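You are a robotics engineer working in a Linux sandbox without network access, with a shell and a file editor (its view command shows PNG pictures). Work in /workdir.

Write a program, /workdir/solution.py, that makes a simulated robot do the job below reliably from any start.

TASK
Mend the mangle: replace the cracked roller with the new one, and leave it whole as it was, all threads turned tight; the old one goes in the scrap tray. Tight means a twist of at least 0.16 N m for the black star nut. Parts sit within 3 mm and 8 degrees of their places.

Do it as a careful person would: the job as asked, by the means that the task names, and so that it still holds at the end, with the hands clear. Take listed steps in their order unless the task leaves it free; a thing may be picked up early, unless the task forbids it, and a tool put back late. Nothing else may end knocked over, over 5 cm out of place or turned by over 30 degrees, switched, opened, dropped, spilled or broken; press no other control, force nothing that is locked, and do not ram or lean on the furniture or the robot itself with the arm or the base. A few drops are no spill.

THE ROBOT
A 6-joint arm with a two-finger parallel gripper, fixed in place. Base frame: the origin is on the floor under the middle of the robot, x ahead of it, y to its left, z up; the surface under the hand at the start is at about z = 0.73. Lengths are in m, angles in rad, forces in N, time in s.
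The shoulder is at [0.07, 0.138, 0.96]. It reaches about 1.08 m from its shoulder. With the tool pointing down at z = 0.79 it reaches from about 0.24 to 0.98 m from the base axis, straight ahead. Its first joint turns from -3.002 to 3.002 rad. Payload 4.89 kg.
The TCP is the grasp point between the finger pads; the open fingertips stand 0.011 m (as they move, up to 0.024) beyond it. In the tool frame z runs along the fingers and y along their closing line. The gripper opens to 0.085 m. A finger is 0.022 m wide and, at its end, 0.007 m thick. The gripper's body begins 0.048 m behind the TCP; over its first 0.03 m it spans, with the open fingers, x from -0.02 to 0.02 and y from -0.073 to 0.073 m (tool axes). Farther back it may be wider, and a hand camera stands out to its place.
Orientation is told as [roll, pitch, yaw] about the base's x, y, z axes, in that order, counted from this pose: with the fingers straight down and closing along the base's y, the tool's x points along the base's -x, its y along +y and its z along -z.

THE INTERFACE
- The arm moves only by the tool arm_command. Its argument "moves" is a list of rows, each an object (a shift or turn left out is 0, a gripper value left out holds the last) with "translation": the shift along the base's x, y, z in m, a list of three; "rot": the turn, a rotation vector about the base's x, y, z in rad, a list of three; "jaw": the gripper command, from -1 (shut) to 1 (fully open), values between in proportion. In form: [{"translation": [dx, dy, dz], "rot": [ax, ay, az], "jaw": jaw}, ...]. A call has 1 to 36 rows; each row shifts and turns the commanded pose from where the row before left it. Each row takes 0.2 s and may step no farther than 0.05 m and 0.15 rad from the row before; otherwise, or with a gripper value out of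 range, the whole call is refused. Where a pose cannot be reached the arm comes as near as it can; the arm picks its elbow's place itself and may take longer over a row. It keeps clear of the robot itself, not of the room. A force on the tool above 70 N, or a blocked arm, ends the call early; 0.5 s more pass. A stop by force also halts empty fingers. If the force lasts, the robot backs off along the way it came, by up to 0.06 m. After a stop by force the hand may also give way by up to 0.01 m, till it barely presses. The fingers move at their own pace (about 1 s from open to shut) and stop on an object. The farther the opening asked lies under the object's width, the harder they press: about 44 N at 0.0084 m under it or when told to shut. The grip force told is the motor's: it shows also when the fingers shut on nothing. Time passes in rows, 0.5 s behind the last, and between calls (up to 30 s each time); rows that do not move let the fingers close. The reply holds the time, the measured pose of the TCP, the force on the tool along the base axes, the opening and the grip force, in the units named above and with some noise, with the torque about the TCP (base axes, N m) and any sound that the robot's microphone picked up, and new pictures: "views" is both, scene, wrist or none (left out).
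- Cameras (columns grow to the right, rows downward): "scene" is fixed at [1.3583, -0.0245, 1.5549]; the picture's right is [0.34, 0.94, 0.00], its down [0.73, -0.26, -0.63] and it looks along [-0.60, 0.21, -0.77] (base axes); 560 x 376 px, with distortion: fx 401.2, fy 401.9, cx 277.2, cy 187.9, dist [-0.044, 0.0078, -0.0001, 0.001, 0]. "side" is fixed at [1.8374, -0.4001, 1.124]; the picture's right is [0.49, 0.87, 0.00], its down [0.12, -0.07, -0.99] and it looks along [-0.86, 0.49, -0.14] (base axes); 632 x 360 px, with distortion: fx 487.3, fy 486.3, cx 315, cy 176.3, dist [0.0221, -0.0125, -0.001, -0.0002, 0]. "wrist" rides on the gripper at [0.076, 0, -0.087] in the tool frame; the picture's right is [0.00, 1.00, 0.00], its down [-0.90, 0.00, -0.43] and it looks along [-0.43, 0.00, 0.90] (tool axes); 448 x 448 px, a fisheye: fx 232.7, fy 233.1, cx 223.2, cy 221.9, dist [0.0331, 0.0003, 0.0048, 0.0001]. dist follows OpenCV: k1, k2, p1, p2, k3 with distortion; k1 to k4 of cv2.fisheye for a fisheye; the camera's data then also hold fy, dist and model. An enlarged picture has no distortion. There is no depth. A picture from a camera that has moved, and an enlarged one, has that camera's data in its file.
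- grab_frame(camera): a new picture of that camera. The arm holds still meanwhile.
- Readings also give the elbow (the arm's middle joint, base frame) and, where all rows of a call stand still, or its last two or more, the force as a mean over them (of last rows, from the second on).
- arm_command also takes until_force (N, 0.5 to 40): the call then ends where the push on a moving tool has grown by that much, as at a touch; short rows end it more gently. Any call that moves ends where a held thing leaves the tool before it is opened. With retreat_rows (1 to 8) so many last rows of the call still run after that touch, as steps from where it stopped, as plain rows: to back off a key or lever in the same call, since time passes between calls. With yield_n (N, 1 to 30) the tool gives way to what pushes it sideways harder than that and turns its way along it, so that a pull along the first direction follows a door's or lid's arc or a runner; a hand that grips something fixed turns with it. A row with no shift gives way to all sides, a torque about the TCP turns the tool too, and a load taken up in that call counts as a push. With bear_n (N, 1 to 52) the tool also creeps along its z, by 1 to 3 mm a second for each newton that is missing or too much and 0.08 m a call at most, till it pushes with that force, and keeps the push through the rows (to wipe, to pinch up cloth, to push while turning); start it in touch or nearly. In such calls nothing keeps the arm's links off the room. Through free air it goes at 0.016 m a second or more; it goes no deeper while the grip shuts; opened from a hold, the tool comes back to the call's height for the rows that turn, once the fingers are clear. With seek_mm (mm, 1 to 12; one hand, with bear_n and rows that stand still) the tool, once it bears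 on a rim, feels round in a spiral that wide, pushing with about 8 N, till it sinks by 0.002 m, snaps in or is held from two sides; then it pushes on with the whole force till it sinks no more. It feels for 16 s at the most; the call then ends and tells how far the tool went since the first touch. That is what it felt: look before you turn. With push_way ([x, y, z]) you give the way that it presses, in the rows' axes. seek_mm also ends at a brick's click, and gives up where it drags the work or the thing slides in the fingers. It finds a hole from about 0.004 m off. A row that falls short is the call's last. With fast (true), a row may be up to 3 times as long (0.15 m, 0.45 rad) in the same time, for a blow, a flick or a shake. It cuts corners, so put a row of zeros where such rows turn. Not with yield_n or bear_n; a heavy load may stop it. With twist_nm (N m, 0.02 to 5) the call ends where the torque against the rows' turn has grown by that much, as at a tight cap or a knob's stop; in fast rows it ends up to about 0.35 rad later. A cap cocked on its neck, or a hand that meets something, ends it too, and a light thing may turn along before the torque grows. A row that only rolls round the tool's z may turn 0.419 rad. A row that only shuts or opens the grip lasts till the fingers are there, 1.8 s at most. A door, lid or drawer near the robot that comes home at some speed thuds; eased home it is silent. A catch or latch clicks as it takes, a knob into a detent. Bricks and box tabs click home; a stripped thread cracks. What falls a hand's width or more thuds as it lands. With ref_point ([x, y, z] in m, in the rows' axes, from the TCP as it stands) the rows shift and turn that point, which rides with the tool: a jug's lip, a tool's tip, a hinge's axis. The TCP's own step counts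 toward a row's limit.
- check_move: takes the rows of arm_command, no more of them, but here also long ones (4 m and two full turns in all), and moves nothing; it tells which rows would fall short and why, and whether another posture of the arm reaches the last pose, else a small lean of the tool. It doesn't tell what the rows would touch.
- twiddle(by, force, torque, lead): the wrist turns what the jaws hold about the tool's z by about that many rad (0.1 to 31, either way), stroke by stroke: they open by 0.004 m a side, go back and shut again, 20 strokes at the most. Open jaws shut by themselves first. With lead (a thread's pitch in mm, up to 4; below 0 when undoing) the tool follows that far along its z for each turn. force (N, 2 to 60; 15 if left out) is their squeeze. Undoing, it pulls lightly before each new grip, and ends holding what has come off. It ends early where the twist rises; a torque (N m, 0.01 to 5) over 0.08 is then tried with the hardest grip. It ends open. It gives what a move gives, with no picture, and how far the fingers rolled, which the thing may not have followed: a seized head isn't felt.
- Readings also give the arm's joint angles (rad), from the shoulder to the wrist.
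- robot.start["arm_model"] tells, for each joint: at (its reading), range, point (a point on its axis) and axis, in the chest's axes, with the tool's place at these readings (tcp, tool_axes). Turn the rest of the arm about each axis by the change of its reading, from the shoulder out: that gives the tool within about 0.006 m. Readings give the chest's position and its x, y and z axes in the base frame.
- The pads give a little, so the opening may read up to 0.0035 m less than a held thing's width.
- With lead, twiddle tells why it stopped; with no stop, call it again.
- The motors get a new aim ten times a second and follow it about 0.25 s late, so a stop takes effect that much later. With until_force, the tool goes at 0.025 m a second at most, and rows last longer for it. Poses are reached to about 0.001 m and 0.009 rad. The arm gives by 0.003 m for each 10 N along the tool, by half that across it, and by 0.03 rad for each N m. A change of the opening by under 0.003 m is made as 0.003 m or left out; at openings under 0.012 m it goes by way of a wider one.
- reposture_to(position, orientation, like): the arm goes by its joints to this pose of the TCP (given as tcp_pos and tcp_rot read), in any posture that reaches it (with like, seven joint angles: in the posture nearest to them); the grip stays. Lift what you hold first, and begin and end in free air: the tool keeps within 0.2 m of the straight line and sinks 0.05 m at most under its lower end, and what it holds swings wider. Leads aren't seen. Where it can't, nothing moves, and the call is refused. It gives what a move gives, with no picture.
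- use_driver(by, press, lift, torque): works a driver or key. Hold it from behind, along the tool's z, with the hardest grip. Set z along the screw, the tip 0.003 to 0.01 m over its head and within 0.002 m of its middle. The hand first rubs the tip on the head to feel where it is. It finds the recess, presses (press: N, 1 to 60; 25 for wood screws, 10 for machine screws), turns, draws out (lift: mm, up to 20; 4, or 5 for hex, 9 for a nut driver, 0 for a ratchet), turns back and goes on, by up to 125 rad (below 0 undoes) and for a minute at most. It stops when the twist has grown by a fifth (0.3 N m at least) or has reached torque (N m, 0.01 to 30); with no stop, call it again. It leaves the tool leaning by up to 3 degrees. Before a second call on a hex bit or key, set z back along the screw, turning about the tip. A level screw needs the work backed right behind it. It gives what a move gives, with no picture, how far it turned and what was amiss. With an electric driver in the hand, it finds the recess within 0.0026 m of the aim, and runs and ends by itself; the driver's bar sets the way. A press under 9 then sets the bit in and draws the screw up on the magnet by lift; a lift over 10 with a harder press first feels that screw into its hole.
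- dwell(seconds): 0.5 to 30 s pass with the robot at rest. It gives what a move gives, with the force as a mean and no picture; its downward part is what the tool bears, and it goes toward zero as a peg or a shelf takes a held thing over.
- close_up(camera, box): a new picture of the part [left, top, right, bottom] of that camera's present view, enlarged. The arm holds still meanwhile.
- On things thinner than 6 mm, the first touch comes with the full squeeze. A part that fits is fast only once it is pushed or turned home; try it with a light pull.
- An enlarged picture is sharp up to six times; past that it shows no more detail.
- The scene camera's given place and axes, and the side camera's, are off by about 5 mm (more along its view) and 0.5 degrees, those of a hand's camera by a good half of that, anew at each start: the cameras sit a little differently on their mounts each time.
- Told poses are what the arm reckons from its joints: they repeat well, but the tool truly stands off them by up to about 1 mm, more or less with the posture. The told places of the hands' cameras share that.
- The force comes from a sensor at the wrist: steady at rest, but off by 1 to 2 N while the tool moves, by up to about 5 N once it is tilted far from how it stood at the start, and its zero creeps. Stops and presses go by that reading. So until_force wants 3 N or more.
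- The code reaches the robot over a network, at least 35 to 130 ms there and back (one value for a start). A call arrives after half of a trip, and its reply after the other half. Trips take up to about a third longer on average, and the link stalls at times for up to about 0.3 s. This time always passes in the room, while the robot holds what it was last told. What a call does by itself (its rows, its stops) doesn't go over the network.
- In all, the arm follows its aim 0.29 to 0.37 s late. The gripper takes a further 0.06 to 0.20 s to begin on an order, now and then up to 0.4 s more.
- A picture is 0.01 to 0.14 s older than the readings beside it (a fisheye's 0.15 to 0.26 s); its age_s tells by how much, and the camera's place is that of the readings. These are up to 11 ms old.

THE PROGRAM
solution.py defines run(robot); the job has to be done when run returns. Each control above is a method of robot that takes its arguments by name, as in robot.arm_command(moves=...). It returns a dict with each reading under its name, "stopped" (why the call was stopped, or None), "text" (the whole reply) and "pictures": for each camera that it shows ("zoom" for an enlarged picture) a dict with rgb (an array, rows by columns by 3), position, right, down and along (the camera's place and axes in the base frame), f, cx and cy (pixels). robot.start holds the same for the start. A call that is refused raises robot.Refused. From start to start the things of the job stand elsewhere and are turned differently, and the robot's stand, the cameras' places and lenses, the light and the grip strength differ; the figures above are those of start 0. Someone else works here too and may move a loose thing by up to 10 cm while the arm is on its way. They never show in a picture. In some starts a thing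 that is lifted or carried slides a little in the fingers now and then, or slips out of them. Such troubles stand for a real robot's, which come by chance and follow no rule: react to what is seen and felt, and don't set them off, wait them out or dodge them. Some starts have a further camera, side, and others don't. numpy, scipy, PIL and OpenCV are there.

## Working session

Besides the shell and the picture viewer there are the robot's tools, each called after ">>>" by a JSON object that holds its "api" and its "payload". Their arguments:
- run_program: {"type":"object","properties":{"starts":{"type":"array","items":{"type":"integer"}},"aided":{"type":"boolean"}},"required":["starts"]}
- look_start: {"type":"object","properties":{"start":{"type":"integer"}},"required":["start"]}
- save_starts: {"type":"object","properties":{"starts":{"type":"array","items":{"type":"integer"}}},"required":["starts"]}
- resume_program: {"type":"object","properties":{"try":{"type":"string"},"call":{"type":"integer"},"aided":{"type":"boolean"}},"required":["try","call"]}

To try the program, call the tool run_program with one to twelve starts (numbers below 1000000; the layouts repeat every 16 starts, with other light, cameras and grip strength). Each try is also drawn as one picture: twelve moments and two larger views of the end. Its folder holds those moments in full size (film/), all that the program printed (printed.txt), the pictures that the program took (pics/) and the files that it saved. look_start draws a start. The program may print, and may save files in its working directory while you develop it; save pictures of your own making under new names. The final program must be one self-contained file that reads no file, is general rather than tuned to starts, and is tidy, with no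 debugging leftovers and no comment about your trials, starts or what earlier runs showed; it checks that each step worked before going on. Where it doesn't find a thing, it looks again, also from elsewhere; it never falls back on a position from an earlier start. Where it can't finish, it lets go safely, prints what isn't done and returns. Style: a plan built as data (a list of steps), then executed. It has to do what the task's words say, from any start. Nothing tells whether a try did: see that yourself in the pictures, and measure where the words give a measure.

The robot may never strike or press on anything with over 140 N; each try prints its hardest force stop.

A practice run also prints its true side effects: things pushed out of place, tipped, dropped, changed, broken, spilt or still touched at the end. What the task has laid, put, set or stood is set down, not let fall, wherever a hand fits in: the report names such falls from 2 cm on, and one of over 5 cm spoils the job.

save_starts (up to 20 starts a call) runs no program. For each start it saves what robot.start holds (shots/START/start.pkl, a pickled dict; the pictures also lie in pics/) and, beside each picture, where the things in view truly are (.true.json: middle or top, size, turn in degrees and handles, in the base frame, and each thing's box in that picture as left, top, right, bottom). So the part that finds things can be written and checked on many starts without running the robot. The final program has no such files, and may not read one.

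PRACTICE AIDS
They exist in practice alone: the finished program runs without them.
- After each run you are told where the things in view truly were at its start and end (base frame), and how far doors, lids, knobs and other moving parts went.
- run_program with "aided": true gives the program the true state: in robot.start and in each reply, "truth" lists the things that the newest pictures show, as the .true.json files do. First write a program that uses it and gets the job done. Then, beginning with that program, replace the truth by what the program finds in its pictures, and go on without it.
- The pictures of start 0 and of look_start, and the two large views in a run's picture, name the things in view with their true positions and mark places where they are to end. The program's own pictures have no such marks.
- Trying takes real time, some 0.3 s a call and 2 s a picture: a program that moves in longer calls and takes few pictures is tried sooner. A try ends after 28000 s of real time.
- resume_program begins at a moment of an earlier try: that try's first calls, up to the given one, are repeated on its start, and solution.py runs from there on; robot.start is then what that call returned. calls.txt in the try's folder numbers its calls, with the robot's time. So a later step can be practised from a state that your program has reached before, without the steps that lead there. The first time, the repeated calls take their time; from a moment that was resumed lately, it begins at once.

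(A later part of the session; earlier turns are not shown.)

>>> {"api": "run_program", "payload": {"starts": [65,66,68,69,70,71,72,74,77,78,79,80], "aided": true}}

```text
start 65: the program ran to its end; ended at 318 s after 119 calls; force stops 0; side effects: none; picture: runs/021_start65/film.png
truly, at the start (base frame, m): mangle middle [0.441, -0.433, 0.795], turned -173.0 degrees; new roller middle [0.659, -0.51, 0.757], turned -136.0 degrees; pressure block middle [0.558, -0.418, 0.813], turned -173.0 degrees; pressure block middle [0.369, -0.442, 0.812], turned -173.0 degrees; wooden spring bar middle [0.463, -0.431, 0.832], turned -173.0 degrees; black star nut middle [0.582, -0.415, 0.846], turned -173.0 degrees; black star nut middle [0.344, -0.445, 0.846], turned -173.0 degrees; cracked roller middle [0.463, -0.43, 0.79], turned -173.0 degrees; scrap tray top [0.8, -0.183, 0.734], turned -142.0 degrees
truly, at the end (base frame, m): mangle middle [0.441, -0.433, 0.795], turned -173.0 degrees; new roller middle [0.659, -0.51, 0.757], turned -136.0 degrees; pressure block middle [0.558, -0.418, 0.813], turned -173.0 degrees; pressure block middle [0.369, -0.442, 0.812], turned -173.0 degrees; wooden spring bar middle [0.463, -0.431, 0.832], turned -173.0 degrees; black star nut middle [0.582, -0.415, 0.846], turned -173.0 degrees; black star nut middle [0.409, -0.556, 0.738], turned -73.0 degrees; cracked roller middle [0.463, -0.429, 0.79], turned -173.0 degrees; scrap tray top [0.8, -0.183, 0.734], turned -142.0 degrees; roller cradle middle [0.659, -0.51, 0.739], turned -136.0 degrees
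  forced drop #71 ('first nut', -0.122, -0.038) from 88 [([120.0, 3.0, 116.0], 0), ([-122.0, -37.0, 20.0], 0)]
  the arm was stopped (forced)
  the first nut has slipped out
  wipe #82 [ -0. -60.   0.] moved [  0.2 -61.2 -24.6] F [-0.4 -0.6 -0.1] lean [40.2  0.1 -0. ]
The mangle is mended.
  END mangle moved [0. 0.] yaw 0; new [-184, 103, 27] t0; blo [-95, -1, 83] t3; blo [96, 0, 82] t3; bar [1, 1, 102] t3; nut [-119, -1, 116] t0; nut [70, 118, 8] t0; cra [1, -1, 60] t3
  [end call 119, t 318, real 584]

start 66: the program ran to its end; ended at 3098 s after 955 calls; force stops 0; side effects: none; picture: runs/021_start66/film.png
truly, at the start (base frame, m): mangle middle [0.758, 0.091, 0.795], turned -54.0 degrees; new roller middle [0.812, 0.298, 0.757], turned -65.0 degrees; pressure block middle [0.69, 0.187, 0.813], turned -54.0 degrees; pressure block middle [0.8, 0.032, 0.812], turned -54.0 degrees; wooden spring bar middle [0.746, 0.11, 0.832], turned -54.0 degrees; black star nut middle [0.676, 0.207, 0.846], turned -54.0 degrees; black star nut middle [0.815, 0.012, 0.846], turned -54.0 degrees; cracked roller middle [0.745, 0.109, 0.79], turned -54.0 degrees; scrap tray top [0.459, 0.462, 0.734], turned -27.0 degrees; airer winch crank middle [0.763, 0.579, 1.155], turned to 0.0 degrees (shut 0.0, open 1440.0); scrap tray middle [0.459, 0.462, 0.745], turned -27.0 degrees
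truly, at the end (base frame, m): mangle middle [0.759, 0.092, 0.795], turned -54.0 degrees; new roller middle [0.812, 0.298, 0.757], turned -65.0 degrees; pressure block middle [0.69, 0.187, 0.813], turned -54.0 degrees; pressure block middle [0.802, 0.033, 0.812], turned -54.0 degrees; wooden spring bar middle [0.747, 0.11, 0.832], turned -54.0 degrees; black star nut middle [0.675, 0.207, 0.846], turned -54.0 degrees; black star nut middle [0.762, -0.024, 0.74], turned 60.0 degrees; cracked roller middle [0.745, 0.109, 0.79], turned -54.0 degrees; scrap tray top [0.459, 0.462, 0.734], turned -27.0 degrees; roller cradle middle [0.812, 0.298, 0.739], turned -65.0 degrees
truly, parts that move: airer winch crank turns from 0 (shut) to 1440 (open) degrees: 0 at the start, 0 to 0 on the way, 0 at the end
ved [-51.1 -28.9 -18.2] F [6.8 3.2 6.5] lean [ 14.2 -25.1   0. ]
  wipe #661 [-52. -30.   0.] moved [-50.8 -29.  -17.8] F [7.1 2.3 6.4] lean [ 14.3 -25.2   0. ]
  wipe #679 [-52. -30.   0.] moved [-50.5 -28.6 -17.9] F [7.4 2.2 6.8] lean [ 14.4 -25.2   0. ]
  wipe #697 [-52. -30.   0.] moved [-50.1 -28.2 -18.4] F [6.8 3.1 6.3] lean [ 14.7 -25.1   0. ]
  wipe #715 [-52. -30.   0.] moved [-51.2 -28.7 -18.2] F [7.3 1.4 5.7] lean [ 14.5 -25.3   0. ]
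  wipe #733 [-52. -30.   0.] moved [-50.9 -28.2 -18.5] F [6.4 3.2 6.9] lean [ 14.6 -25.3   0. ]
  wipe #751 [-52. -30.   0.] moved [-52.6 -28.6 -17.8] F [8.3 0.9 4.8] lean [ 20.1 -35.4   0. ]
  wipe #769 [-52. -30.   0.] moved [-50.9 -28.9 -18.1] F [6.6 3.2 6.2] lean [ 14.4 -25.    0. ]
  wipe #787 [-52. -30.   0.] moved [-50.6 -28.5 -18.7] F [7.4 2.6 6.8] lean [ 14.6 -25.3   0. ]
  the first nut will not stand upright
  wipe #807 [-52. -30.   0.] moved [-51.1 -28.8 -18.5] F [7.5 2.9 6.4] lean [ 14.3 -25.2   0. ]
  wipe #825 [-52. -30.   0.] moved [-51.4 -29.3 -18.3] F [7.2 2.3 6.6] lean [ 14.6 -25.5   0. ]
  wipe #843 [-52. -30.   0.] moved [-51.3 -29.2 -18.5] F [7.1 2.5 6.5] lean [ 14.4 -25.3   0. ]
  wipe #861 [-52. -30.   0.] moved [-51.1 -29.3 -17.6] F [8.6 2.4 6.3] lean [ 20.1 -35.2   0. ]
  wipe #879 [-52. -30.   0.] moved [-52.8 -28.7 -17.8] F [7.6 1.8 5.1] lean [ 20.1 -35.3   0. ]
  wipe #897 [-52. -30.   0.] moved [-50.7 -28.6 -18.2] F [7.  3.3 7.2] lean [ 14.5 -25.1   0. ]
  wipe #915 [-52. -30.   0.] moved [-50.3 -29.6 -18.2] F [7.3 1.7 6.7] lean [ 14.4 -25.2   0. ]
  wipe #933 [-52. -30.   0.] moved [-50.8 -28.6 -18.4] F [7.3 3.3 6.3] lean [ 14.7 -25.4   0. ]
  wipe #951 [-52. -30.   0.] moved [-50.3 -28.8 -18.1] F [8.4 3.5 8.6] lean [ 14.8 -25.2   0. ]
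  the first nut will not stand upright
Not done: lay the first nut aside; unscrew the second nut; lay the second nut aside; lay the spring bar aside; lay the first block aside; lay the second block aside; put the cracked roller in the scrap tray; fit the new roller; fit the first block; fit the second block; fit the spring bar; set the first nut on its stud; screw the first nut down; set the second nut on its stud; screw the second nut down; make sure that both nuts are tight; look the mangle over; put the mangle back; withdraw the hand
  END mangle moved [1. 1.] yaw 0; new [-113, 164, 27] t0; blo [-94, 0, 83] t3; blo [96, 0, 82] t3; bar [1, 1, 102] t3; nut [-119, 0, 116] t0; nut [119, -66, 10] t25; cra [1, -1, 60] t3
  [end call 955, t 3098, real 4491]

start 68: the program ran to its end; ended at 582 s after 196 calls; force stops 0; side effects: none; picture: runs/021_start68/film.png
truly, at the start (base frame, m): mangle middle [0.709, 0.162, 0.795], turned -64.0 degrees; new roller middle [0.852, 0.301, 0.757], turned -38.0 degrees; pressure block middle [0.657, 0.268, 0.813], turned -64.0 degrees; pressure block middle [0.741, 0.097, 0.812], turned -64.0 degrees; wooden spring bar middle [0.7, 0.183, 0.832], turned -64.0 degrees; black star nut middle [0.646, 0.29, 0.846], turned -64.0 degrees; black star nut middle [0.752, 0.075, 0.846], turned -64.0 degrees; cracked roller middle [0.699, 0.182, 0.79], turned -64.0 degrees; scrap tray top [0.516, 0.458, 0.734], turned -63.0 degrees
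truly, at the end (base frame, m): mangle middle [0.709, 0.162, 0.795], turned -64.0 degrees; new roller middle [0.852, 0.301, 0.757], turned -38.0 degrees; pressure block middle [0.657, 0.268, 0.813], turned -64.0 degrees; pressure block middle [0.741, 0.097, 0.812], turned -64.0 degrees; wooden spring bar middle [0.7, 0.183, 0.832], turned -64.0 degrees; black star nut middle [0.646, 0.29, 0.846], turned -64.0 degrees; black star nut middle [0.845, 0.174, 0.738], turned -120.0 degrees; cracked roller middle [0.698, 0.182, 0.79], turned -64.0 degrees; scrap tray top [0.516, 0.458, 0.734], turned -63.0 degrees; roller cradle middle [0.852, 0.301, 0.739], turned -38.0 degrees; scrap tray middle [0.516, 0.458, 0.745], turned -63.0 degrees
truly, parts that move: airer winch crank turns from 0 (shut) to 1440 (open) degrees: 0 at the start, 0 to 0 on the way, 0 at the end
  forced drop #71 ('first nut', -0.06, -0.037) from 116 [([120.0, 1.0, 116.0], 0), ([-59.0, -37.0, 20.0], 0)]
  the arm was stopped (forced)
  the first nut has slipped out
  wipe #82 [30. 52.  0.] moved [ 29.9  51.9 -27.7] F [-1.1 -5.9  7.8] lean [-35.1  20.5   0. ]
  wipe #100 [52. 30.  0.] moved [ 52.8  29.6 -20.7] F [ 0.5 -1.   0.1] lean [-14.2  25.    0. ]
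  wipe #118 [52. 30.  0.] moved [ 51.8  29.3 -20.8] F [-4.2 -2.3  7.5] lean [-7.2 12.6  0. ]
  wipe #136 [52. 30.  0.] moved [ 52.   29.4 -20.6] F [-2.3 -2.   4.3] lean [-7.3 12.4  0. ]
  wipe #154 [52. 30.  0.] moved [ 51.8  29.2 -20.3] F [-2.5 -4.1  5.3] lean [-7.4 12.2  0. ]
The mangle is mended.
  END mangle moved [0. 0.] yaw 0; new [-39, 189, 27] t0; blo [-95, 0, 83] t3; blo [95, 0, 82] t3; bar [0, 1, 102] t3; nut [-120, -1, 116] t0; nut [72, 127, 8] t0; cra [0, -1, 60] t3
  [end call 196, t 582, real 1045]

start 69: the program ran to its end; ended at 238 s after 101 calls; force stops 0; side effects: none; picture: runs/021_start69/film.png
truly, at the start (base frame, m): mangle middle [0.787, 0.152, 0.795], turned 0.0 degrees; new roller middle [0.882, 0.385, 0.757], turned -31.0 degrees; pressure block middle [0.669, 0.151, 0.813], turned 0.0 degrees; pressure block middle [0.859, 0.152, 0.812], turned 0.0 degrees; wooden spring bar middle [0.764, 0.152, 0.832], turned 0.0 degrees; black star nut middle [0.644, 0.151, 0.846], turned 0.0 degrees; black star nut middle [0.884, 0.152, 0.846], turned 0.0 degrees; cracked roller middle [0.764, 0.151, 0.79], turned 0.0 degrees; scrap tray top [0.511, 0.52, 0.734], turned -57.0 degrees
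truly, at the end (base frame, m): mangle middle [0.787, 0.152, 0.795], turned 0.0 degrees; new roller middle [0.882, 0.385, 0.757], turned -31.0 degrees; pressure block middle [0.669, 0.151, 0.813], turned 0.0 degrees; pressure block middle [0.859, 0.152, 0.812], turned 0.0 degrees; wooden spring bar middle [0.764, 0.152, 0.832], turned 0.0 degrees; black star nut middle [0.664, 0.352, 0.738], turned 1.0 degrees; black star nut middle [0.884, 0.152, 0.846], turned 0.0 degrees; cracked roller middle [0.764, 0.151, 0.79], turned 0.0 degrees; scrap tray top [0.511, 0.52, 0.734], turned -57.0 degrees; roller cradle middle [0.882, 0.385, 0.739], turned -31.0 degrees
truly, parts that move: airer winch crank turns from 0 (shut) to 1440 (open) degrees: 0 at the start, 0 to 0 on the way, 0 at the end
  forced drop #72 ('first nut', 0, 0.04) from 80 [([1.0, 40.0, 20.0], 0), ([120.0, 0.0, 116.0], 0)]
  the arm was stopped (forced)
  the first nut has slipped out
The mangle is mended.
  END mangle moved [0. 0.] yaw 0; new [118, 233, 27] t0; blo [-95, -1, 83] t3; blo [95, 0, 82] t3; bar [0, 0, 102] t3; nut [-100, 200, 8] t0; nut [120, 0, 116] t0; cra [0, -1, 60] t3
  [end call 101, t 238, real 418]

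start 70: the program ran to its end; ended at 2306 s after 658 calls; force stops 0; side effects: none; picture: runs/021_start70/film.png
truly, at the start (base frame, m): mangle middle [0.498, 0.638, 0.795], turned 32.0 degrees; new roller middle [0.472, 0.83, 0.757], turned 3.0 degrees; pressure block middle [0.399, 0.575, 0.813], turned 32.0 degrees; pressure block middle [0.56, 0.676, 0.812], turned 32.0 degrees; wooden spring bar middle [0.479, 0.627, 0.832], turned 32.0 degrees; black star nut middle [0.378, 0.562, 0.846], turned 32.0 degrees; black star nut middle [0.581, 0.69, 0.846], turned 32.0 degrees; cracked roller middle [0.479, 0.625, 0.79], turned 32.0 degrees; scrap tray top [0.138, 0.714, 0.734], turned -20.0 degrees
truly, at the end (base frame, m): mangle middle [0.498, 0.638, 0.795], turned 32.0 degrees; new roller middle [0.472, 0.83, 0.757], turned 3.0 degrees; pressure block middle [0.399, 0.575, 0.813], turned 32.0 degrees; pressure block middle [0.559, 0.677, 0.812], turned 32.0 degrees; wooden spring bar middle [0.479, 0.627, 0.832], turned 32.0 degrees; black star nut middle [0.339, 0.686, 0.738], turned 152.0 degrees; black star nut middle [0.581, 0.69, 0.846], turned 32.0 degrees; cracked roller middle [0.48, 0.625, 0.79], turned 32.0 degrees; scrap tray top [0.138, 0.714, 0.734], turned -20.0 degrees; roller cradle middle [0.472, 0.83, 0.739], turned 3.0 degrees; scrap tray middle [0.138, 0.714, 0.745], turned -20.0 degrees
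truly, parts that move: airer winch crank turns from 0 (shut) to 1440 (open) degrees: 0 at the start, 0 to 0 on the way, 0 at the end
.   6. ] lean [25.2 14.3 -0. ]
  the first nut will not stand upright
  wipe #246 [ 30. -52.   0.] moved [ 29.  -50.9 -19.5] F [-3.2  3.2  6. ] lean [34.9 20.2 -0. ]
  wipe #264 [ 30. -52.   0.] moved [ 30.  -51.5 -19.9] F [-2.7  2.8  5.3] lean [25.1 14.5 -0. ]
  wipe #282 [ 30. -52.   0.] moved [ 29.  -51.3 -19.7] F [-2.6  2.   3.6] lean [34.6 20.  -0. ]
  wipe #300 [ 30. -52.   0.] moved [ 29.6 -51.3 -19.1] F [-2.8  1.8  3.6] lean [34.8 20.3 -0. ]
  wipe #318 [ 30. -52.   0.] moved [ 29.9 -50.7 -20.3] F [-3.8  4.   7.2] lean [25.2 14.4 -0. ]
  wipe #336 [ 30. -52.   0.] moved [ 28.8 -51.2 -19.9] F [-2.9  3.3  5.8] lean [34.9 20.2 -0. ]
  wipe #354 [ 30. -52.   0.] moved [ 29.3 -50.9 -19.5] F [-4.2  3.2  6.3] lean [35.  20.2 -0. ]
  wipe #372 [ 30. -52.   0.] moved [ 28.4 -51.2 -19. ] F [-3.4  3.4  6.1] lean [34.8 20.  -0. ]
  wipe #390 [ 30. -52.   0.] moved [ 29.  -50.6 -19. ] F [-3.9  2.9  5.7] lean [34.8 20.3 -0. ]
  the first nut will not stand upright
  wipe #410 [ 30. -52.   0.] moved [ 29.5 -51.6 -19.3] F [-4.1  3.3  6. ] lean [34.8 20.2 -0. ]
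  wipe #428 [ 30. -52.   0.] moved [ 30.  -51.2 -20.7] F [-3.   3.2  4.5] lean [25.  14.4 -0. ]
  wipe #446 [ 30. -52.   0.] moved [ 28.7 -50.8 -19.7] F [-3.8  3.4  5.7] lean [34.8 20.3 -0. ]
  wipe #464 [ 30. -52.   0.] moved [ 29.8 -51.1 -20.3] F [-3.   2.2  4.7] lean [25.1 14.5 -0. ]
  wipe #482 [ 30. -52.   0.] moved [ 29.9 -51.  -19.7] F [-3.2  2.7  4.3] lean [25.  14.4 -0. ]
  wipe #500 [ 30. -52.   0.] moved [ 30.  -51.4 -20.1] F [-3.6  3.6  6.8] lean [25.2 14.5 -0. ]
  wipe #518 [ 30. -52.   0.] moved [ 29.4 -50.8 -19.6] F [-4.9  3.2  5.9] lean [35.  20.2 -0. ]
  wipe #536 [ 30. -52.   0.] moved [ 28.9 -51.  -19.4] F [-4.5  3.4  6.1] lean [34.9 20.  -0. ]
  wipe #554 [ 30. -52.   0.] moved [ 30.4 -50.4 -19.8] F [-3.9  2.4  3.8] lean [25.3 14.2 -0. ]
  the first nut will not stand upright
  wipe #574 [ 30. -52.   0.] moved [ 30.8 -51.1 -20.1] F [-3.4  2.8  4.5] lean [25.  14.4 -0. ]
  wipe #592 [ 30. -52.   0.] moved [ 29.9 -49.9 -20. ] F [-3.8  4.5  6.7] lean [25.2 14.4 -0. ]
  wipe #610 [ 30. -52.   0.] moved [ 29.6 -51.4 -19.8] F [-3.4  3.   4.3] lean [24.9 14.3 -0. ]
  wipe #628 [ 30. -52.   0.] moved [ 30.3 -50.2  -7.3] F [-2.8  1.5  7.3] lean [ 0.5 -0.1  0. ]
The mangle is mended.
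  END mangle moved [0. 0.] yaw 0; new [103, 177, 27] t0; blo [-94, -1, 83] t3; blo [95, 1, 82] t3; bar [1, 1, 102] t3; nut [-86, 125, 8] t0; nut [121, 0, 116] t0; cra [1, -1, 60] t3
  [end call 658, t 2306, real 3326]

start 71: the program ran to its end; ended at 294 s after 119 calls; force stops 0; side effects: none; picture: runs/021_start71/film.png
truly, at the start (base frame, m): mangle middle [0.387, -0.575, 0.795], turned -141.0 degrees; new roller middle [0.603, -0.668, 0.757], turned -138.0 degrees; pressure block middle [0.479, -0.501, 0.813], turned -141.0 degrees; pressure block middle [0.33, -0.62, 0.812], turned -141.0 degrees; wooden spring bar middle [0.405, -0.561, 0.832], turned -141.0 degrees; black star nut middle [0.498, -0.486, 0.846], turned -141.0 degrees; black star nut middle [0.311, -0.636, 0.846], turned -141.0 degrees; cracked roller middle [0.404, -0.56, 0.79], turned -141.0 degrees; scrap tray top [0.73, -0.307, 0.734], turned -130.0 degrees
truly, at the end (base frame, m): mangle middle [0.387, -0.575, 0.795], turned -141.0 degrees; new roller middle [0.603, -0.668, 0.757], turned -138.0 degrees; pressure block middle [0.479, -0.501, 0.813], turned -141.0 degrees; pressure block middle [0.331, -0.62, 0.812], turned -141.0 degrees; wooden spring bar middle [0.405, -0.561, 0.832], turned -141.0 degrees; black star nut middle [0.498, -0.486, 0.846], turned -141.0 degrees; black star nut middle [0.207, -0.72, 0.738], turned 13.0 degrees; cracked roller middle [0.404, -0.56, 0.79], turned -141.0 degrees; scrap tray top [0.73, -0.307, 0.734], turned -130.0 degrees; roller cradle middle [0.603, -0.668, 0.739], turned -138.0 degrees
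truly, parts that move: airer winch crank turns from 0 (shut) to 1440 (open) degrees: 0 at the start, 0 to 0 on the way, 0 at the end
  forced drop #71 ('first nut', 0.12, -0.038) from 84 [([119.0, 0.0, 116.0], 0), ([121.0, -38.0, 20.0], 0)]
  the arm was stopped (forced)
  the first nut has slipped out
  wipe #82 [ 52. -30.   0.] moved [ 52.8 -29.4 -24.6] F [-0.9  0.6 -0.5] lean [14.4 24.8 -0. ]
The mangle is mended.
  END mangle moved [0. 0.] yaw 0; new [-86, 208, 27] t0; blo [-95, 0, 83] t3; blo [95, 0, 82] t3; bar [0, 0, 102] t3; nut [-119, 1, 116] t0; nut [254, -1, 8] t0; cra [0, -1, 60] t3
  [end call 119, t 294, real 548]

start 72: the program ran to its end; ended at 2938 s after 920 calls; force stops 0; side effects: none; picture: runs/021_start72/film.png
truly, at the start (base frame, m): mangle middle [0.878, -0.037, 0.795], turned -29.0 degrees; new roller middle [0.855, 0.153, 0.757], turned -8.0 degrees; pressure block middle [0.774, 0.019, 0.813], turned -29.0 degrees; pressure block middle [0.941, -0.072, 0.812], turned -29.0 degrees; wooden spring bar middle [0.858, -0.026, 0.832], turned -29.0 degrees; black star nut middle [0.752, 0.031, 0.846], turned -29.0 degrees; black star nut middle [0.963, -0.084, 0.846], turned -29.0 degrees; cracked roller middle [0.858, -0.027, 0.79], turned -29.0 degrees; scrap tray top [0.547, 0.007, 0.734], turned 13.0 degrees; airer winch crank middle [0.68, 0.349, 1.155], turned to 0.0 degrees (shut 0.0, open 1440.0); scrap tray middle [0.547, 0.007, 0.745], turned 13.0 degrees
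truly, at the end (base frame, m): mangle middle [0.848, -0.08, 0.795], turned -59.0 degrees; new roller middle [0.855, 0.153, 0.757], turned -8.0 degrees; pressure block middle [0.786, 0.019, 0.813], turned -59.0 degrees; pressure block middle [0.885, -0.143, 0.812], turned -59.0 degrees; wooden spring bar middle [0.91, -0.024, 0.736], turned -59.0 degrees; black star nut middle [0.718, -0.097, 0.738], turned 119.0 degrees; black star nut middle [0.928, 0.024, 0.738], turned -180.0 degrees; cracked roller middle [0.837, -0.061, 0.79], turned -59.0 degrees; scrap tray top [0.547, 0.007, 0.734], turned 13.0 degrees; scrap tray middle [0.547, 0.007, 0.745], turned 13.0 degrees; roller cradle middle [0.855, 0.153, 0.739], turned -8.0 degrees; airer winch crank middle [0.68, 0.349, 1.155], turned to 0.0 degrees (shut 0.0, open 1440.0)
truly, parts that move: airer winch crank turns from 0 (shut) to 1440 (open) degrees: 0 at the start, 0 to 0 on the way, 0 at the end
2.   0.] moved [ 29.4 -52.   -0.1] F [-1.5  1.   6.5] lean [ 0.3  0.  -0. ]
  wipe #674 [-30.  52.   0.] moved [-28.8  52.2   0.1] F [ 0.6 -2.4  5.4] lean [-0.2 -0.1  0. ]
  wipe #687 [ 30. -52.   0.] moved [ 29.3 -51.8  -0.2] F [-1.4  1.4  6.5] lean [ 0.1  0.1 -0. ]
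  wipe #699 [-30.  52.   0.] moved [-29.1  51.4   0. ] F [ 1.2 -2.3  6.2] lean [-12.6  -7.4   0. ]
  the spring bar will not stand upright
  wipe #713 [ 30. -52.   0.] moved [ 29.6 -51.4  -0.1] F [-1.2  1.5  6.5] lean [ 0.1 -0.1  0. ]
  wipe #736 [-30.  52.   0.] moved [-28.6  52.1  -0.3] F [ 0.6 -2.7  5.3] lean [-0.2 -0.1  0. ]
  wipe #749 [ 30. -52.   0.] moved [ 29.2 -52.1  -0.2] F [-1.2  1.5  6.3] lean [ 0.1  0.  -0. ]
  wipe #761 [-30.  52.   0.] moved [-28.9  52.3   0. ] F [ 1.  -2.2  5.8] lean [-24.9 -14.5   0. ]
  wipe #773 [ 30. -52.   0.] moved [ 29.6 -52.    0. ] F [-1.3  1.7  6.3] lean [ 0.1  0.1 -0. ]
  wipe #807 [-30.  52.   0.] moved [-29.1  52.2   0.1] F [ 1.2 -2.5  5.4] lean [-12.6  -7.4   0. ]
  the spring bar will not stand upright
  wipe #821 [ 30. -52.   0.] moved [ 29.2 -52.5  -0.1] F [-1.4  1.3  6. ] lean [ 0.2  0.1 -0. ]
  wipe #833 [-30.  52.   0.] moved [-29.3  51.8  -0.2] F [ 0.7 -2.9  5.7] lean [-12.6  -7.4   0. ]
  wipe #845 [ 30. -52.   0.] moved [ 29.8 -51.3  -0.1] F [-1.4  1.3  6.6] lean [-0.  -0.2  0. ]
  wipe #857 [-30.  52.   0.] moved [-29.6  51.   -0.2] F [ 1.5 -2.4  6.1] lean [-12.5  -7.4   0. ]
  wipe #869 [ 30. -52.   0.] moved [ 30.  -51.4   0. ] F [-1.6  1.3  6.7] lean [ 0.2 -0.   0. ]
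  wipe #881 [-30.  52.   0.] moved [-29.3  51.6  -0.1] F [ 1.1 -2.7  6.1] lean [-12.6  -7.5   0. ]
  wipe #893 [ 30. -52.   0.] moved [ 29.7 -51.9   0.1] F [-1.4  1.3  6.4] lean [-0.1 -0.2  0. ]
  wipe #916 [-30.  52.   0.] moved [-29.   51.5  -0.4] F [ 0.7 -3.1  6. ] lean [-0.1 -0.1  0. ]
  the spring bar will not stand upright
Not done: lay the spring bar aside; lay the first block aside; lay the second block aside; put the cracked roller in the scrap tray; fit the new roller; fit the first block; fit the second block; fit the spring bar; set the first nut on its stud; screw the first nut down; set the second nut on its stud; screw the second nut down; make sure that both nuts are tight; look the mangle over; put the mangle back; withdraw the hand
  END mangle moved [-30. -43.] yaw -30; new [-173, 126, 27] t0; blo [-94, -2, 83] t7; blo [96, -1, 82] t7; bar [7, 82, 6] t0; nut [-29, -120, 8] t0; nut [-25, 122, 8] t0; cra [1, 0, 60] t1
  [end call 920, t 2938, real 4490]

start 74: the program ran to its end; ended at 311 s after 124 calls; force stops 0; side effects: none; picture: runs/021_start74/film.png
truly, at the start (base frame, m): mangle middle [0.364, -0.557, 0.795], turned -156.0 degrees; new roller middle [0.578, -0.63, 0.757], turned -155.0 degrees; pressure block middle [0.472, -0.51, 0.813], turned -156.0 degrees; pressure block middle [0.298, -0.586, 0.812], turned -156.0 degrees; wooden spring bar middle [0.385, -0.549, 0.832], turned -156.0 degrees; black star nut middle [0.495, -0.5, 0.846], turned -156.0 degrees; black star nut middle [0.275, -0.596, 0.846], turned -156.0 degrees; cracked roller middle [0.384, -0.548, 0.79], turned -156.0 degrees; scrap tray top [0.706, -0.292, 0.734], turned -131.0 degrees; scrap tray middle [0.706, -0.292, 0.745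], turned -131.0 degrees
truly, at the end (base frame, m): mangle middle [0.364, -0.557, 0.795], turned -156.0 degrees; new roller middle [0.578, -0.63, 0.757], turned -155.0 degrees; pressure block middle [0.472, -0.51, 0.813], turned -156.0 degrees; pressure block middle [0.298, -0.586, 0.812], turned -156.0 degrees; wooden spring bar middle [0.385, -0.549, 0.832], turned -156.0 degrees; black star nut middle [0.495, -0.5, 0.846], turned -156.0 degrees; black star nut middle [0.164, -0.668, 0.738], turned -156.0 degrees; cracked roller middle [0.384, -0.548, 0.79], turned -156.0 degrees; scrap tray top [0.706, -0.292, 0.734], turned -131.0 degrees; roller cradle middle [0.578, -0.63, 0.739], turned -155.0 degrees
  forced drop #71 ('first nut', 0.152, 0.045) from 56 [([120.0, 2.0, 116.0], 0), ([155.0, 45.0, 8.0], 0)]
  the arm was stopped (forced)
  the first nut has slipped out
  wipe #94 [ 0. 60.  0.] moved [-0.1 59.  -0.3] F [ 1.8 -3.3  6.5] lean [-40.8  -0.1   0. ]
The mangle is mended.
  END mangle moved [0. 0.] yaw 0; new [-143, 154, 27] t0; blo [-95, 1, 83] t3; blo [95, 0, 82] t3; bar [1, 1, 102] t3; nut [-120, 1, 116] t0; nut [251, 20, 8] t0; cra [1, 0, 60] t3
  [end call 124, t 311, real 550]

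start 77: the program ran to its end; ended at 2371 s after 561 calls; force stops 0; side effects: none; picture: runs/021_start77/film.png
truly, at the start (base frame, m): mangle middle [0.72, 0.411, 0.795], turned 1.0 degrees; new roller middle [0.661, 0.692, 0.757], turned 10.0 degrees; pressure block middle [0.602, 0.408, 0.813], turned 1.0 degrees; pressure block middle [0.792, 0.412, 0.812], turned 1.0 degrees; wooden spring bar middle [0.697, 0.411, 0.832], turned 1.0 degrees; black star nut middle [0.577, 0.408, 0.846], turned 1.0 degrees; black star nut middle [0.817, 0.413, 0.846], turned 1.0 degrees; cracked roller middle [0.697, 0.41, 0.79], turned 1.0 degrees; scrap tray top [0.31, 0.526, 0.734], turned -21.0 degrees
truly, at the end (base frame, m): mangle middle [0.72, 0.411, 0.795], turned 1.0 degrees; new roller middle [0.661, 0.692, 0.757], turned 10.0 degrees; pressure block middle [0.602, 0.408, 0.813], turned 1.0 degrees; pressure block middle [0.792, 0.412, 0.812], turned 1.0 degrees; wooden spring bar middle [0.697, 0.411, 0.832], turned 1.0 degrees; black star nut middle [0.545, 0.408, 0.738], turned -13.0 degrees; black star nut middle [0.817, 0.413, 0.846], turned 1.0 degrees; cracked roller middle [0.697, 0.409, 0.79], turned 1.0 degrees; scrap tray top [0.31, 0.526, 0.734], turned -21.0 degrees; roller cradle middle [0.661, 0.692, 0.739], turned 10.0 degrees; scrap tray middle [0.31, 0.526, 0.745], turned -21.0 degrees
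truly, parts that move: mailer front wall turns from 90 (shut) to 0 (open) degrees: -0 at the start, -0 to -0 on the way, -0 at the end; mailer right front ear turns from 90 (shut) to 0 (open) degrees: -0 at the start, -0 to -0 on the way, -0 at the end; mailer left front ear turns from 90 (shut) to 0 (open) degrees: -0 at the start, -0 to -0 on the way, -0 at the end; airer winch crank turns from 0 (shut) to 1440 (open) degrees: 0 at the start, 0 to 0 on the way, 0 at the end
  forced drop #71 ('first nut', -0.152, 0) from 116 [([-152.0, 1.0, 8.0], 0), ([120.0, 2.0, 116.0], 0)]
  the arm was stopped (forced)
  the first nut has slipped out
  the first nut is not seen from near by
  the first nut is not seen from near by
  the first nut is not to be found
  the first nut is not seen from near by
  the first nut is not seen from near by
  the first nut is not to be found
  the first nut is not seen from near by
Not done: lay the first nut aside; unscrew the second nut; lay the second nut aside; lay the spring bar aside; lay the first block aside; lay the second block aside; put the cracked roller in the scrap tray; fit the new roller; fit the first block; fit the second block; fit the spring bar; set the first nut on its stud; screw the first nut down; set the second nut on its stud; screw the second nut down; make sure that both nuts are tight; look the mangle over; put the mangle back; withdraw the hand
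  END mangle moved [0. 0.] yaw 0; new [-31, 282, 27] t0; blo [-95, -1, 83] t3; blo [95, 0, 82] t3; bar [0, 0, 102] t3; nut [-152, 0, 8] t0; nut [120, 0, 116] t0; cra [0, -2, 60] t3
  [end call 561, t 2371, real 3700]

start 78: the program ran to its end; ended at 721 s after 274 calls; force stops 1, the hardest at 70 N; side effects: none; picture: runs/021_start78/film.png
truly, at the start (base frame, m): mangle middle [0.476, -0.637, 0.795], turned -74.0 degrees; new roller middle [0.678, -0.54, 0.757], turned -82.0 degrees; pressure block middle [0.442, -0.524, 0.813], turned -74.0 degrees; pressure block middle [0.496, -0.706, 0.812], turned -74.0 degrees; wooden spring bar middle [0.47, -0.615, 0.832], turned -74.0 degrees; black star nut middle [0.435, -0.5, 0.846], turned -74.0 degrees; black star nut middle [0.503, -0.73, 0.846], turned -74.0 degrees; cracked roller middle [0.469, -0.615, 0.79], turned -74.0 degrees; scrap tray top [0.553, -0.214, 0.734], turned -105.0 degrees
truly, at the end (base frame, m): mangle middle [0.476, -0.637, 0.795], turned -74.0 degrees; new roller middle [0.678, -0.54, 0.757], turned -82.0 degrees; pressure block middle [0.443, -0.524, 0.813], turned -74.0 degrees; pressure block middle [0.32, -0.825, 0.743], turned -73.0 degrees; wooden spring bar middle [0.363, -0.675, 0.736], turned -76.0 degrees; black star nut middle [0.55, -0.455, 0.738], turned 168.0 degrees; black star nut middle [0.58, -0.565, 0.738], turned 168.0 degrees; cracked roller middle [0.469, -0.615, 0.79], turned -74.0 degrees; scrap tray top [0.553, -0.214, 0.734], turned -105.0 degrees; roller cradle middle [0.678, -0.54, 0.739], turned -82.0 degrees; scrap tray middle [0.553, -0.214, 0.745], turned -105.0 degrees
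  forced drop #166 ('first block', -0.05, 0.038) from 72 [([95.0, -0.0, 83.0], 4), ([-20.0, 35.0, 28.0], 41)]
  the arm was stopped (forced)
  the first block has slipped out
  wipe #194 [-60.   0.   0.] moved [-30.8   0.7  -2.2] F [-0.7  0.3 -0.1] lean [-0.1  0.2  0. ]
The mangle is mended.
  END mangle moved [0. 0.] yaw 0; new [-15, 221, 27] t0; blo [-95, -1, 83] t4; blo [161, -202, 13] t0; bar [28, -119, 6] t0; nut [-132, 121, 8] t0; nut [-18, 120, 8] t0; cra [0, -1, 60] t3
  [end call 274, t 721, real 1295]

start 79: the program ran to its end; ended at 824 s after 290 calls; force stops 0; side effects: none; picture: runs/021_start79/film.png
truly, at the start (base frame, m): mangle middle [0.452, -0.589, 0.795], turned -86.0 degrees; new roller middle [0.666, -0.452, 0.757], turned -98.0 degrees; pressure block middle [0.444, -0.472, 0.813], turned -86.0 degrees; pressure block middle [0.457, -0.661, 0.812], turned -86.0 degrees; wooden spring bar middle [0.451, -0.566, 0.832], turned -86.0 degrees; black star nut middle [0.442, -0.447, 0.846], turned -86.0 degrees; black star nut middle [0.458, -0.686, 0.846], turned -86.0 degrees; cracked roller middle [0.45, -0.566, 0.79], turned -86.0 degrees; scrap tray top [0.552, -0.102, 0.734], turned -74.0 degrees
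truly, at the end (base frame, m): mangle middle [0.452, -0.589, 0.795], turned -86.0 degrees; new roller middle [0.666, -0.452, 0.757], turned -98.0 degrees; pressure block middle [0.444, -0.472, 0.813], turned -86.0 degrees; pressure block middle [0.651, -0.637, 0.743], turned -86.0 degrees; wooden spring bar middle [0.33, -0.596, 0.736], turned -86.0 degrees; black star nut middle [0.56, -0.436, 0.738], turned 153.0 degrees; black star nut middle [0.58, -0.686, 0.738], turned 154.0 degrees; cracked roller middle [0.45, -0.566, 0.79], turned -86.0 degrees; scrap tray top [0.552, -0.102, 0.734], turned -74.0 degrees; roller cradle middle [0.666, -0.452, 0.739], turned -98.0 degrees
truly, parts that move: airer winch crank turns from 0 (shut) to 1440 (open) degrees: 0 at the start, 0 to 0 on the way, 0 at the end
  forced drop #160 ('first block', -0.12, -0.036) from 60 [([95.0, -2.0, 83.0], 4), ([-119.0, -45.0, 28.0], 41)]
  the arm was stopped (forced)
  the first block has slipped out
  wipe #171 [52. 30.  0.] moved [ 53.3  29.6 -39.1] F [-0.9  0.3  0.7] lean [-20.   34.9   0. ]
  wipe #189 [60.  0.  0.] moved [ 61.4  -0.2 -15.2] F [-0.3  0.   1.1] lean [ 0.  28.6 -0. ]
  wipe #207 [60.  0.  0.] moved [ 61.    0.6 -18.8] F [ 0.  -0.9  0.9] lean [ 0.  28.6  0. ]
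  wipe #225 [60.  0.  0.] moved [60.5  0.1 -9.4] F [-0.2 -0.6  0.9] lean [ 0.1 28.7 -0. ]
The mangle is mended.
  END mangle moved [0. 0.] yaw 0; new [-99, 223, 27] t0; blo [-94, 0, 83] t5; blo [85, 195, 13] t0; bar [21, -122, 6] t0; nut [-122, 118, 8] t0; nut [129, 121, 8] t0; cra [0, 0, 60] t3
  [end call 290, t 824, real 1426]

start 80: the program ran to its end; ended at 4188 s after 1276 calls; force stops 0; side effects: none; picture: runs/021_start80/film.png
truly, at the start (base frame, m): mangle middle [0.951, 0.149, 0.795], turned 20.0 degrees; new roller middle [0.885, 0.344, 0.757], turned 6.0 degrees; pressure block middle [0.84, 0.11, 0.813], turned 20.0 degrees; pressure block middle [1.019, 0.173, 0.812], turned 20.0 degrees; wooden spring bar middle [0.929, 0.142, 0.832], turned 20.0 degrees; black star nut middle [0.817, 0.102, 0.846], turned 20.0 degrees; black star nut middle [1.043, 0.182, 0.846], turned 20.0 degrees; cracked roller middle [0.93, 0.141, 0.79], turned 20.0 degrees; scrap tray top [0.557, 0.166, 0.734], turned 3.0 degrees; airer winch crank middle [0.68, 0.499, 1.155], turned to 0.0 degrees (shut 0.0, open 1440.0); scrap tray middle [0.557, 0.166, 0.745], turned 3.0 degrees
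truly, at the end (base frame, m): mangle middle [0.815, 0.07, 0.795], turned 20.0 degrees; new roller middle [0.885, 0.344, 0.757], turned 6.0 degrees; pressure block middle [0.704, 0.029, 0.813], turned 20.0 degrees; pressure block middle [0.884, 0.094, 0.813], turned 20.0 degrees; wooden spring bar middle [0.747, 0.16, 0.744], turned 40.0 degrees; black star nut middle [0.549, 0.033, 0.738], turned -161.0 degrees; black star nut middle [0.93, -0.018, 0.738], turned -161.0 degrees; cracked roller middle [0.795, 0.062, 0.79], turned 20.0 degrees; scrap tray top [0.556, 0.167, 0.734], turned 3.0 degrees; scrap tray middle [0.556, 0.167, 0.745], turned 3.0 degrees; roller cradle middle [0.885, 0.344, 0.739], turned 6.0 degrees
truly, parts that move: airer winch crank turns from 0 (shut) to 1440 (open) degrees: 0 at the start, 0 to 0 on the way, 0 at the end
an [ 0.1  0.4 -0. ]
  wipe #932 [-52. -30.   0.] moved [-51.4 -29.2   0. ] F [2.9 1.3 5.3] lean [ 0.  -0.3  0. ]
  wipe #950 [52. 30.  0.] moved [51.5 29.  -0.1] F [-2.9 -1.1  6.1] lean [-0.1  0.1  0. ]
  the spring bar will not stand upright
  wipe #970 [-52. -30.   0.] moved [-51.3 -28.9  -0.2] F [3.  1.3 5.7] lean [ 0.1 -0.1  0. ]
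  wipe #988 [52. 30.  0.] moved [51.5 28.9 -0.1] F [-3.5 -1.4  6.9] lean [-0.2  0.   0. ]
  wipe #1006 [-52. -30.   0.] moved [-51.5 -28.9  -0.1] F [2.5 1.8 5.5] lean [-0.  -0.2  0. ]
  wipe #1024 [52. 30.  0.] moved [52.1 30.   0.1] F [-2.1 -0.7  6.6] lean [ 0.1 -0.1  0. ]
  wipe #1036 [-52. -30.   0.] moved [-51.5 -29.3   0.1] F [2.3 1.7 5.2] lean [ 0.1 -0.2  0. ]
  wipe #1054 [-52. -30.   0.] moved [-51.9 -28.8  -0.1] F [2.6 1.9 5.8] lean [ 0.1 -0.2  0. ]
  wipe #1072 [-60.   0.   0.] moved [-59.8   0.   -4.1] F [0.4 0.2 1.1] lean [ 0.1 -0.   0. ]
  wipe #1090 [-60.   0.   0.] moved [-61.3  -0.2  -5.9] F [0.4 0.1 0. ] lean [ 0.2 -0.1  0. ]
  wipe #1108 [-60.   0.   0.] moved [-60.3   0.2  -6.6] F [0.3 0.1 0.3] lean [ 0.1 -0.1  0. ]
  the spring bar will not stand upright
  wipe #1139 [-52. -30.   0.] moved [-52.1 -29.   -0.1] F [2.8 2.3 4.9] lean [ 0.1 -0.4  0. ]
  wipe #1157 [-60.   0.   0.] moved [-60.1  -0.3  -8.7] F [0.4 0.1 0.6] lean [ 0.  -0.1  0. ]
  wipe #1175 [-60.   0.   0.] moved [-60.1   0.   -8.3] F [0.5 0.4 0.5] lean [-0.   0.1  0. ]
  wipe #1193 [-60.   0.   0.] moved [-61.8   0.   -9. ] F [-0.3  0.   0.9] lean [ -0.  -14.2   0. ]
  wipe #1211 [-60.   0.   0.] moved [-61.6   0.   -9.5] F [-0.2  0.1  0.5] lean [ -0.1 -14.3   0. ]
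  wipe #1229 [-60.   0.   0.] moved [-60.6  -0.7  -7.3] F [-0.2  0.2  0.7] lean [ -0.2 -14.4   0. ]
  wipe #1247 [-60.   0.   0.] moved [-60.4  -0.4  -9.6] F [0.  0.  0.3] lean [ -0.2 -14.4   0. ]
  the spring bar will not stand upright
Not done: lay the spring bar aside; lay the first block aside; lay the second block aside; put the cracked roller in the scrap tray; fit the new roller; fit the first block; fit the second block; fit the spring bar; set the first nut on its stud; screw the first nut down; set the second nut on its stud; screw the second nut down; make sure that both nuts are tight; look the mangle over; put the mangle back; withdraw the hand
  END mangle moved [-136.  -79.] yaw 0; new [182, 234, 27] t0; blo [-95, -1, 83] t0; blo [96, -1, 83] t0; bar [-10, 108, 14] t90; nut [-240, 56, 8] t0; nut [101, -122, 8] t0; cra [1, -1, 60] t9
  [end call 1276, t 4188, real 6059]
```

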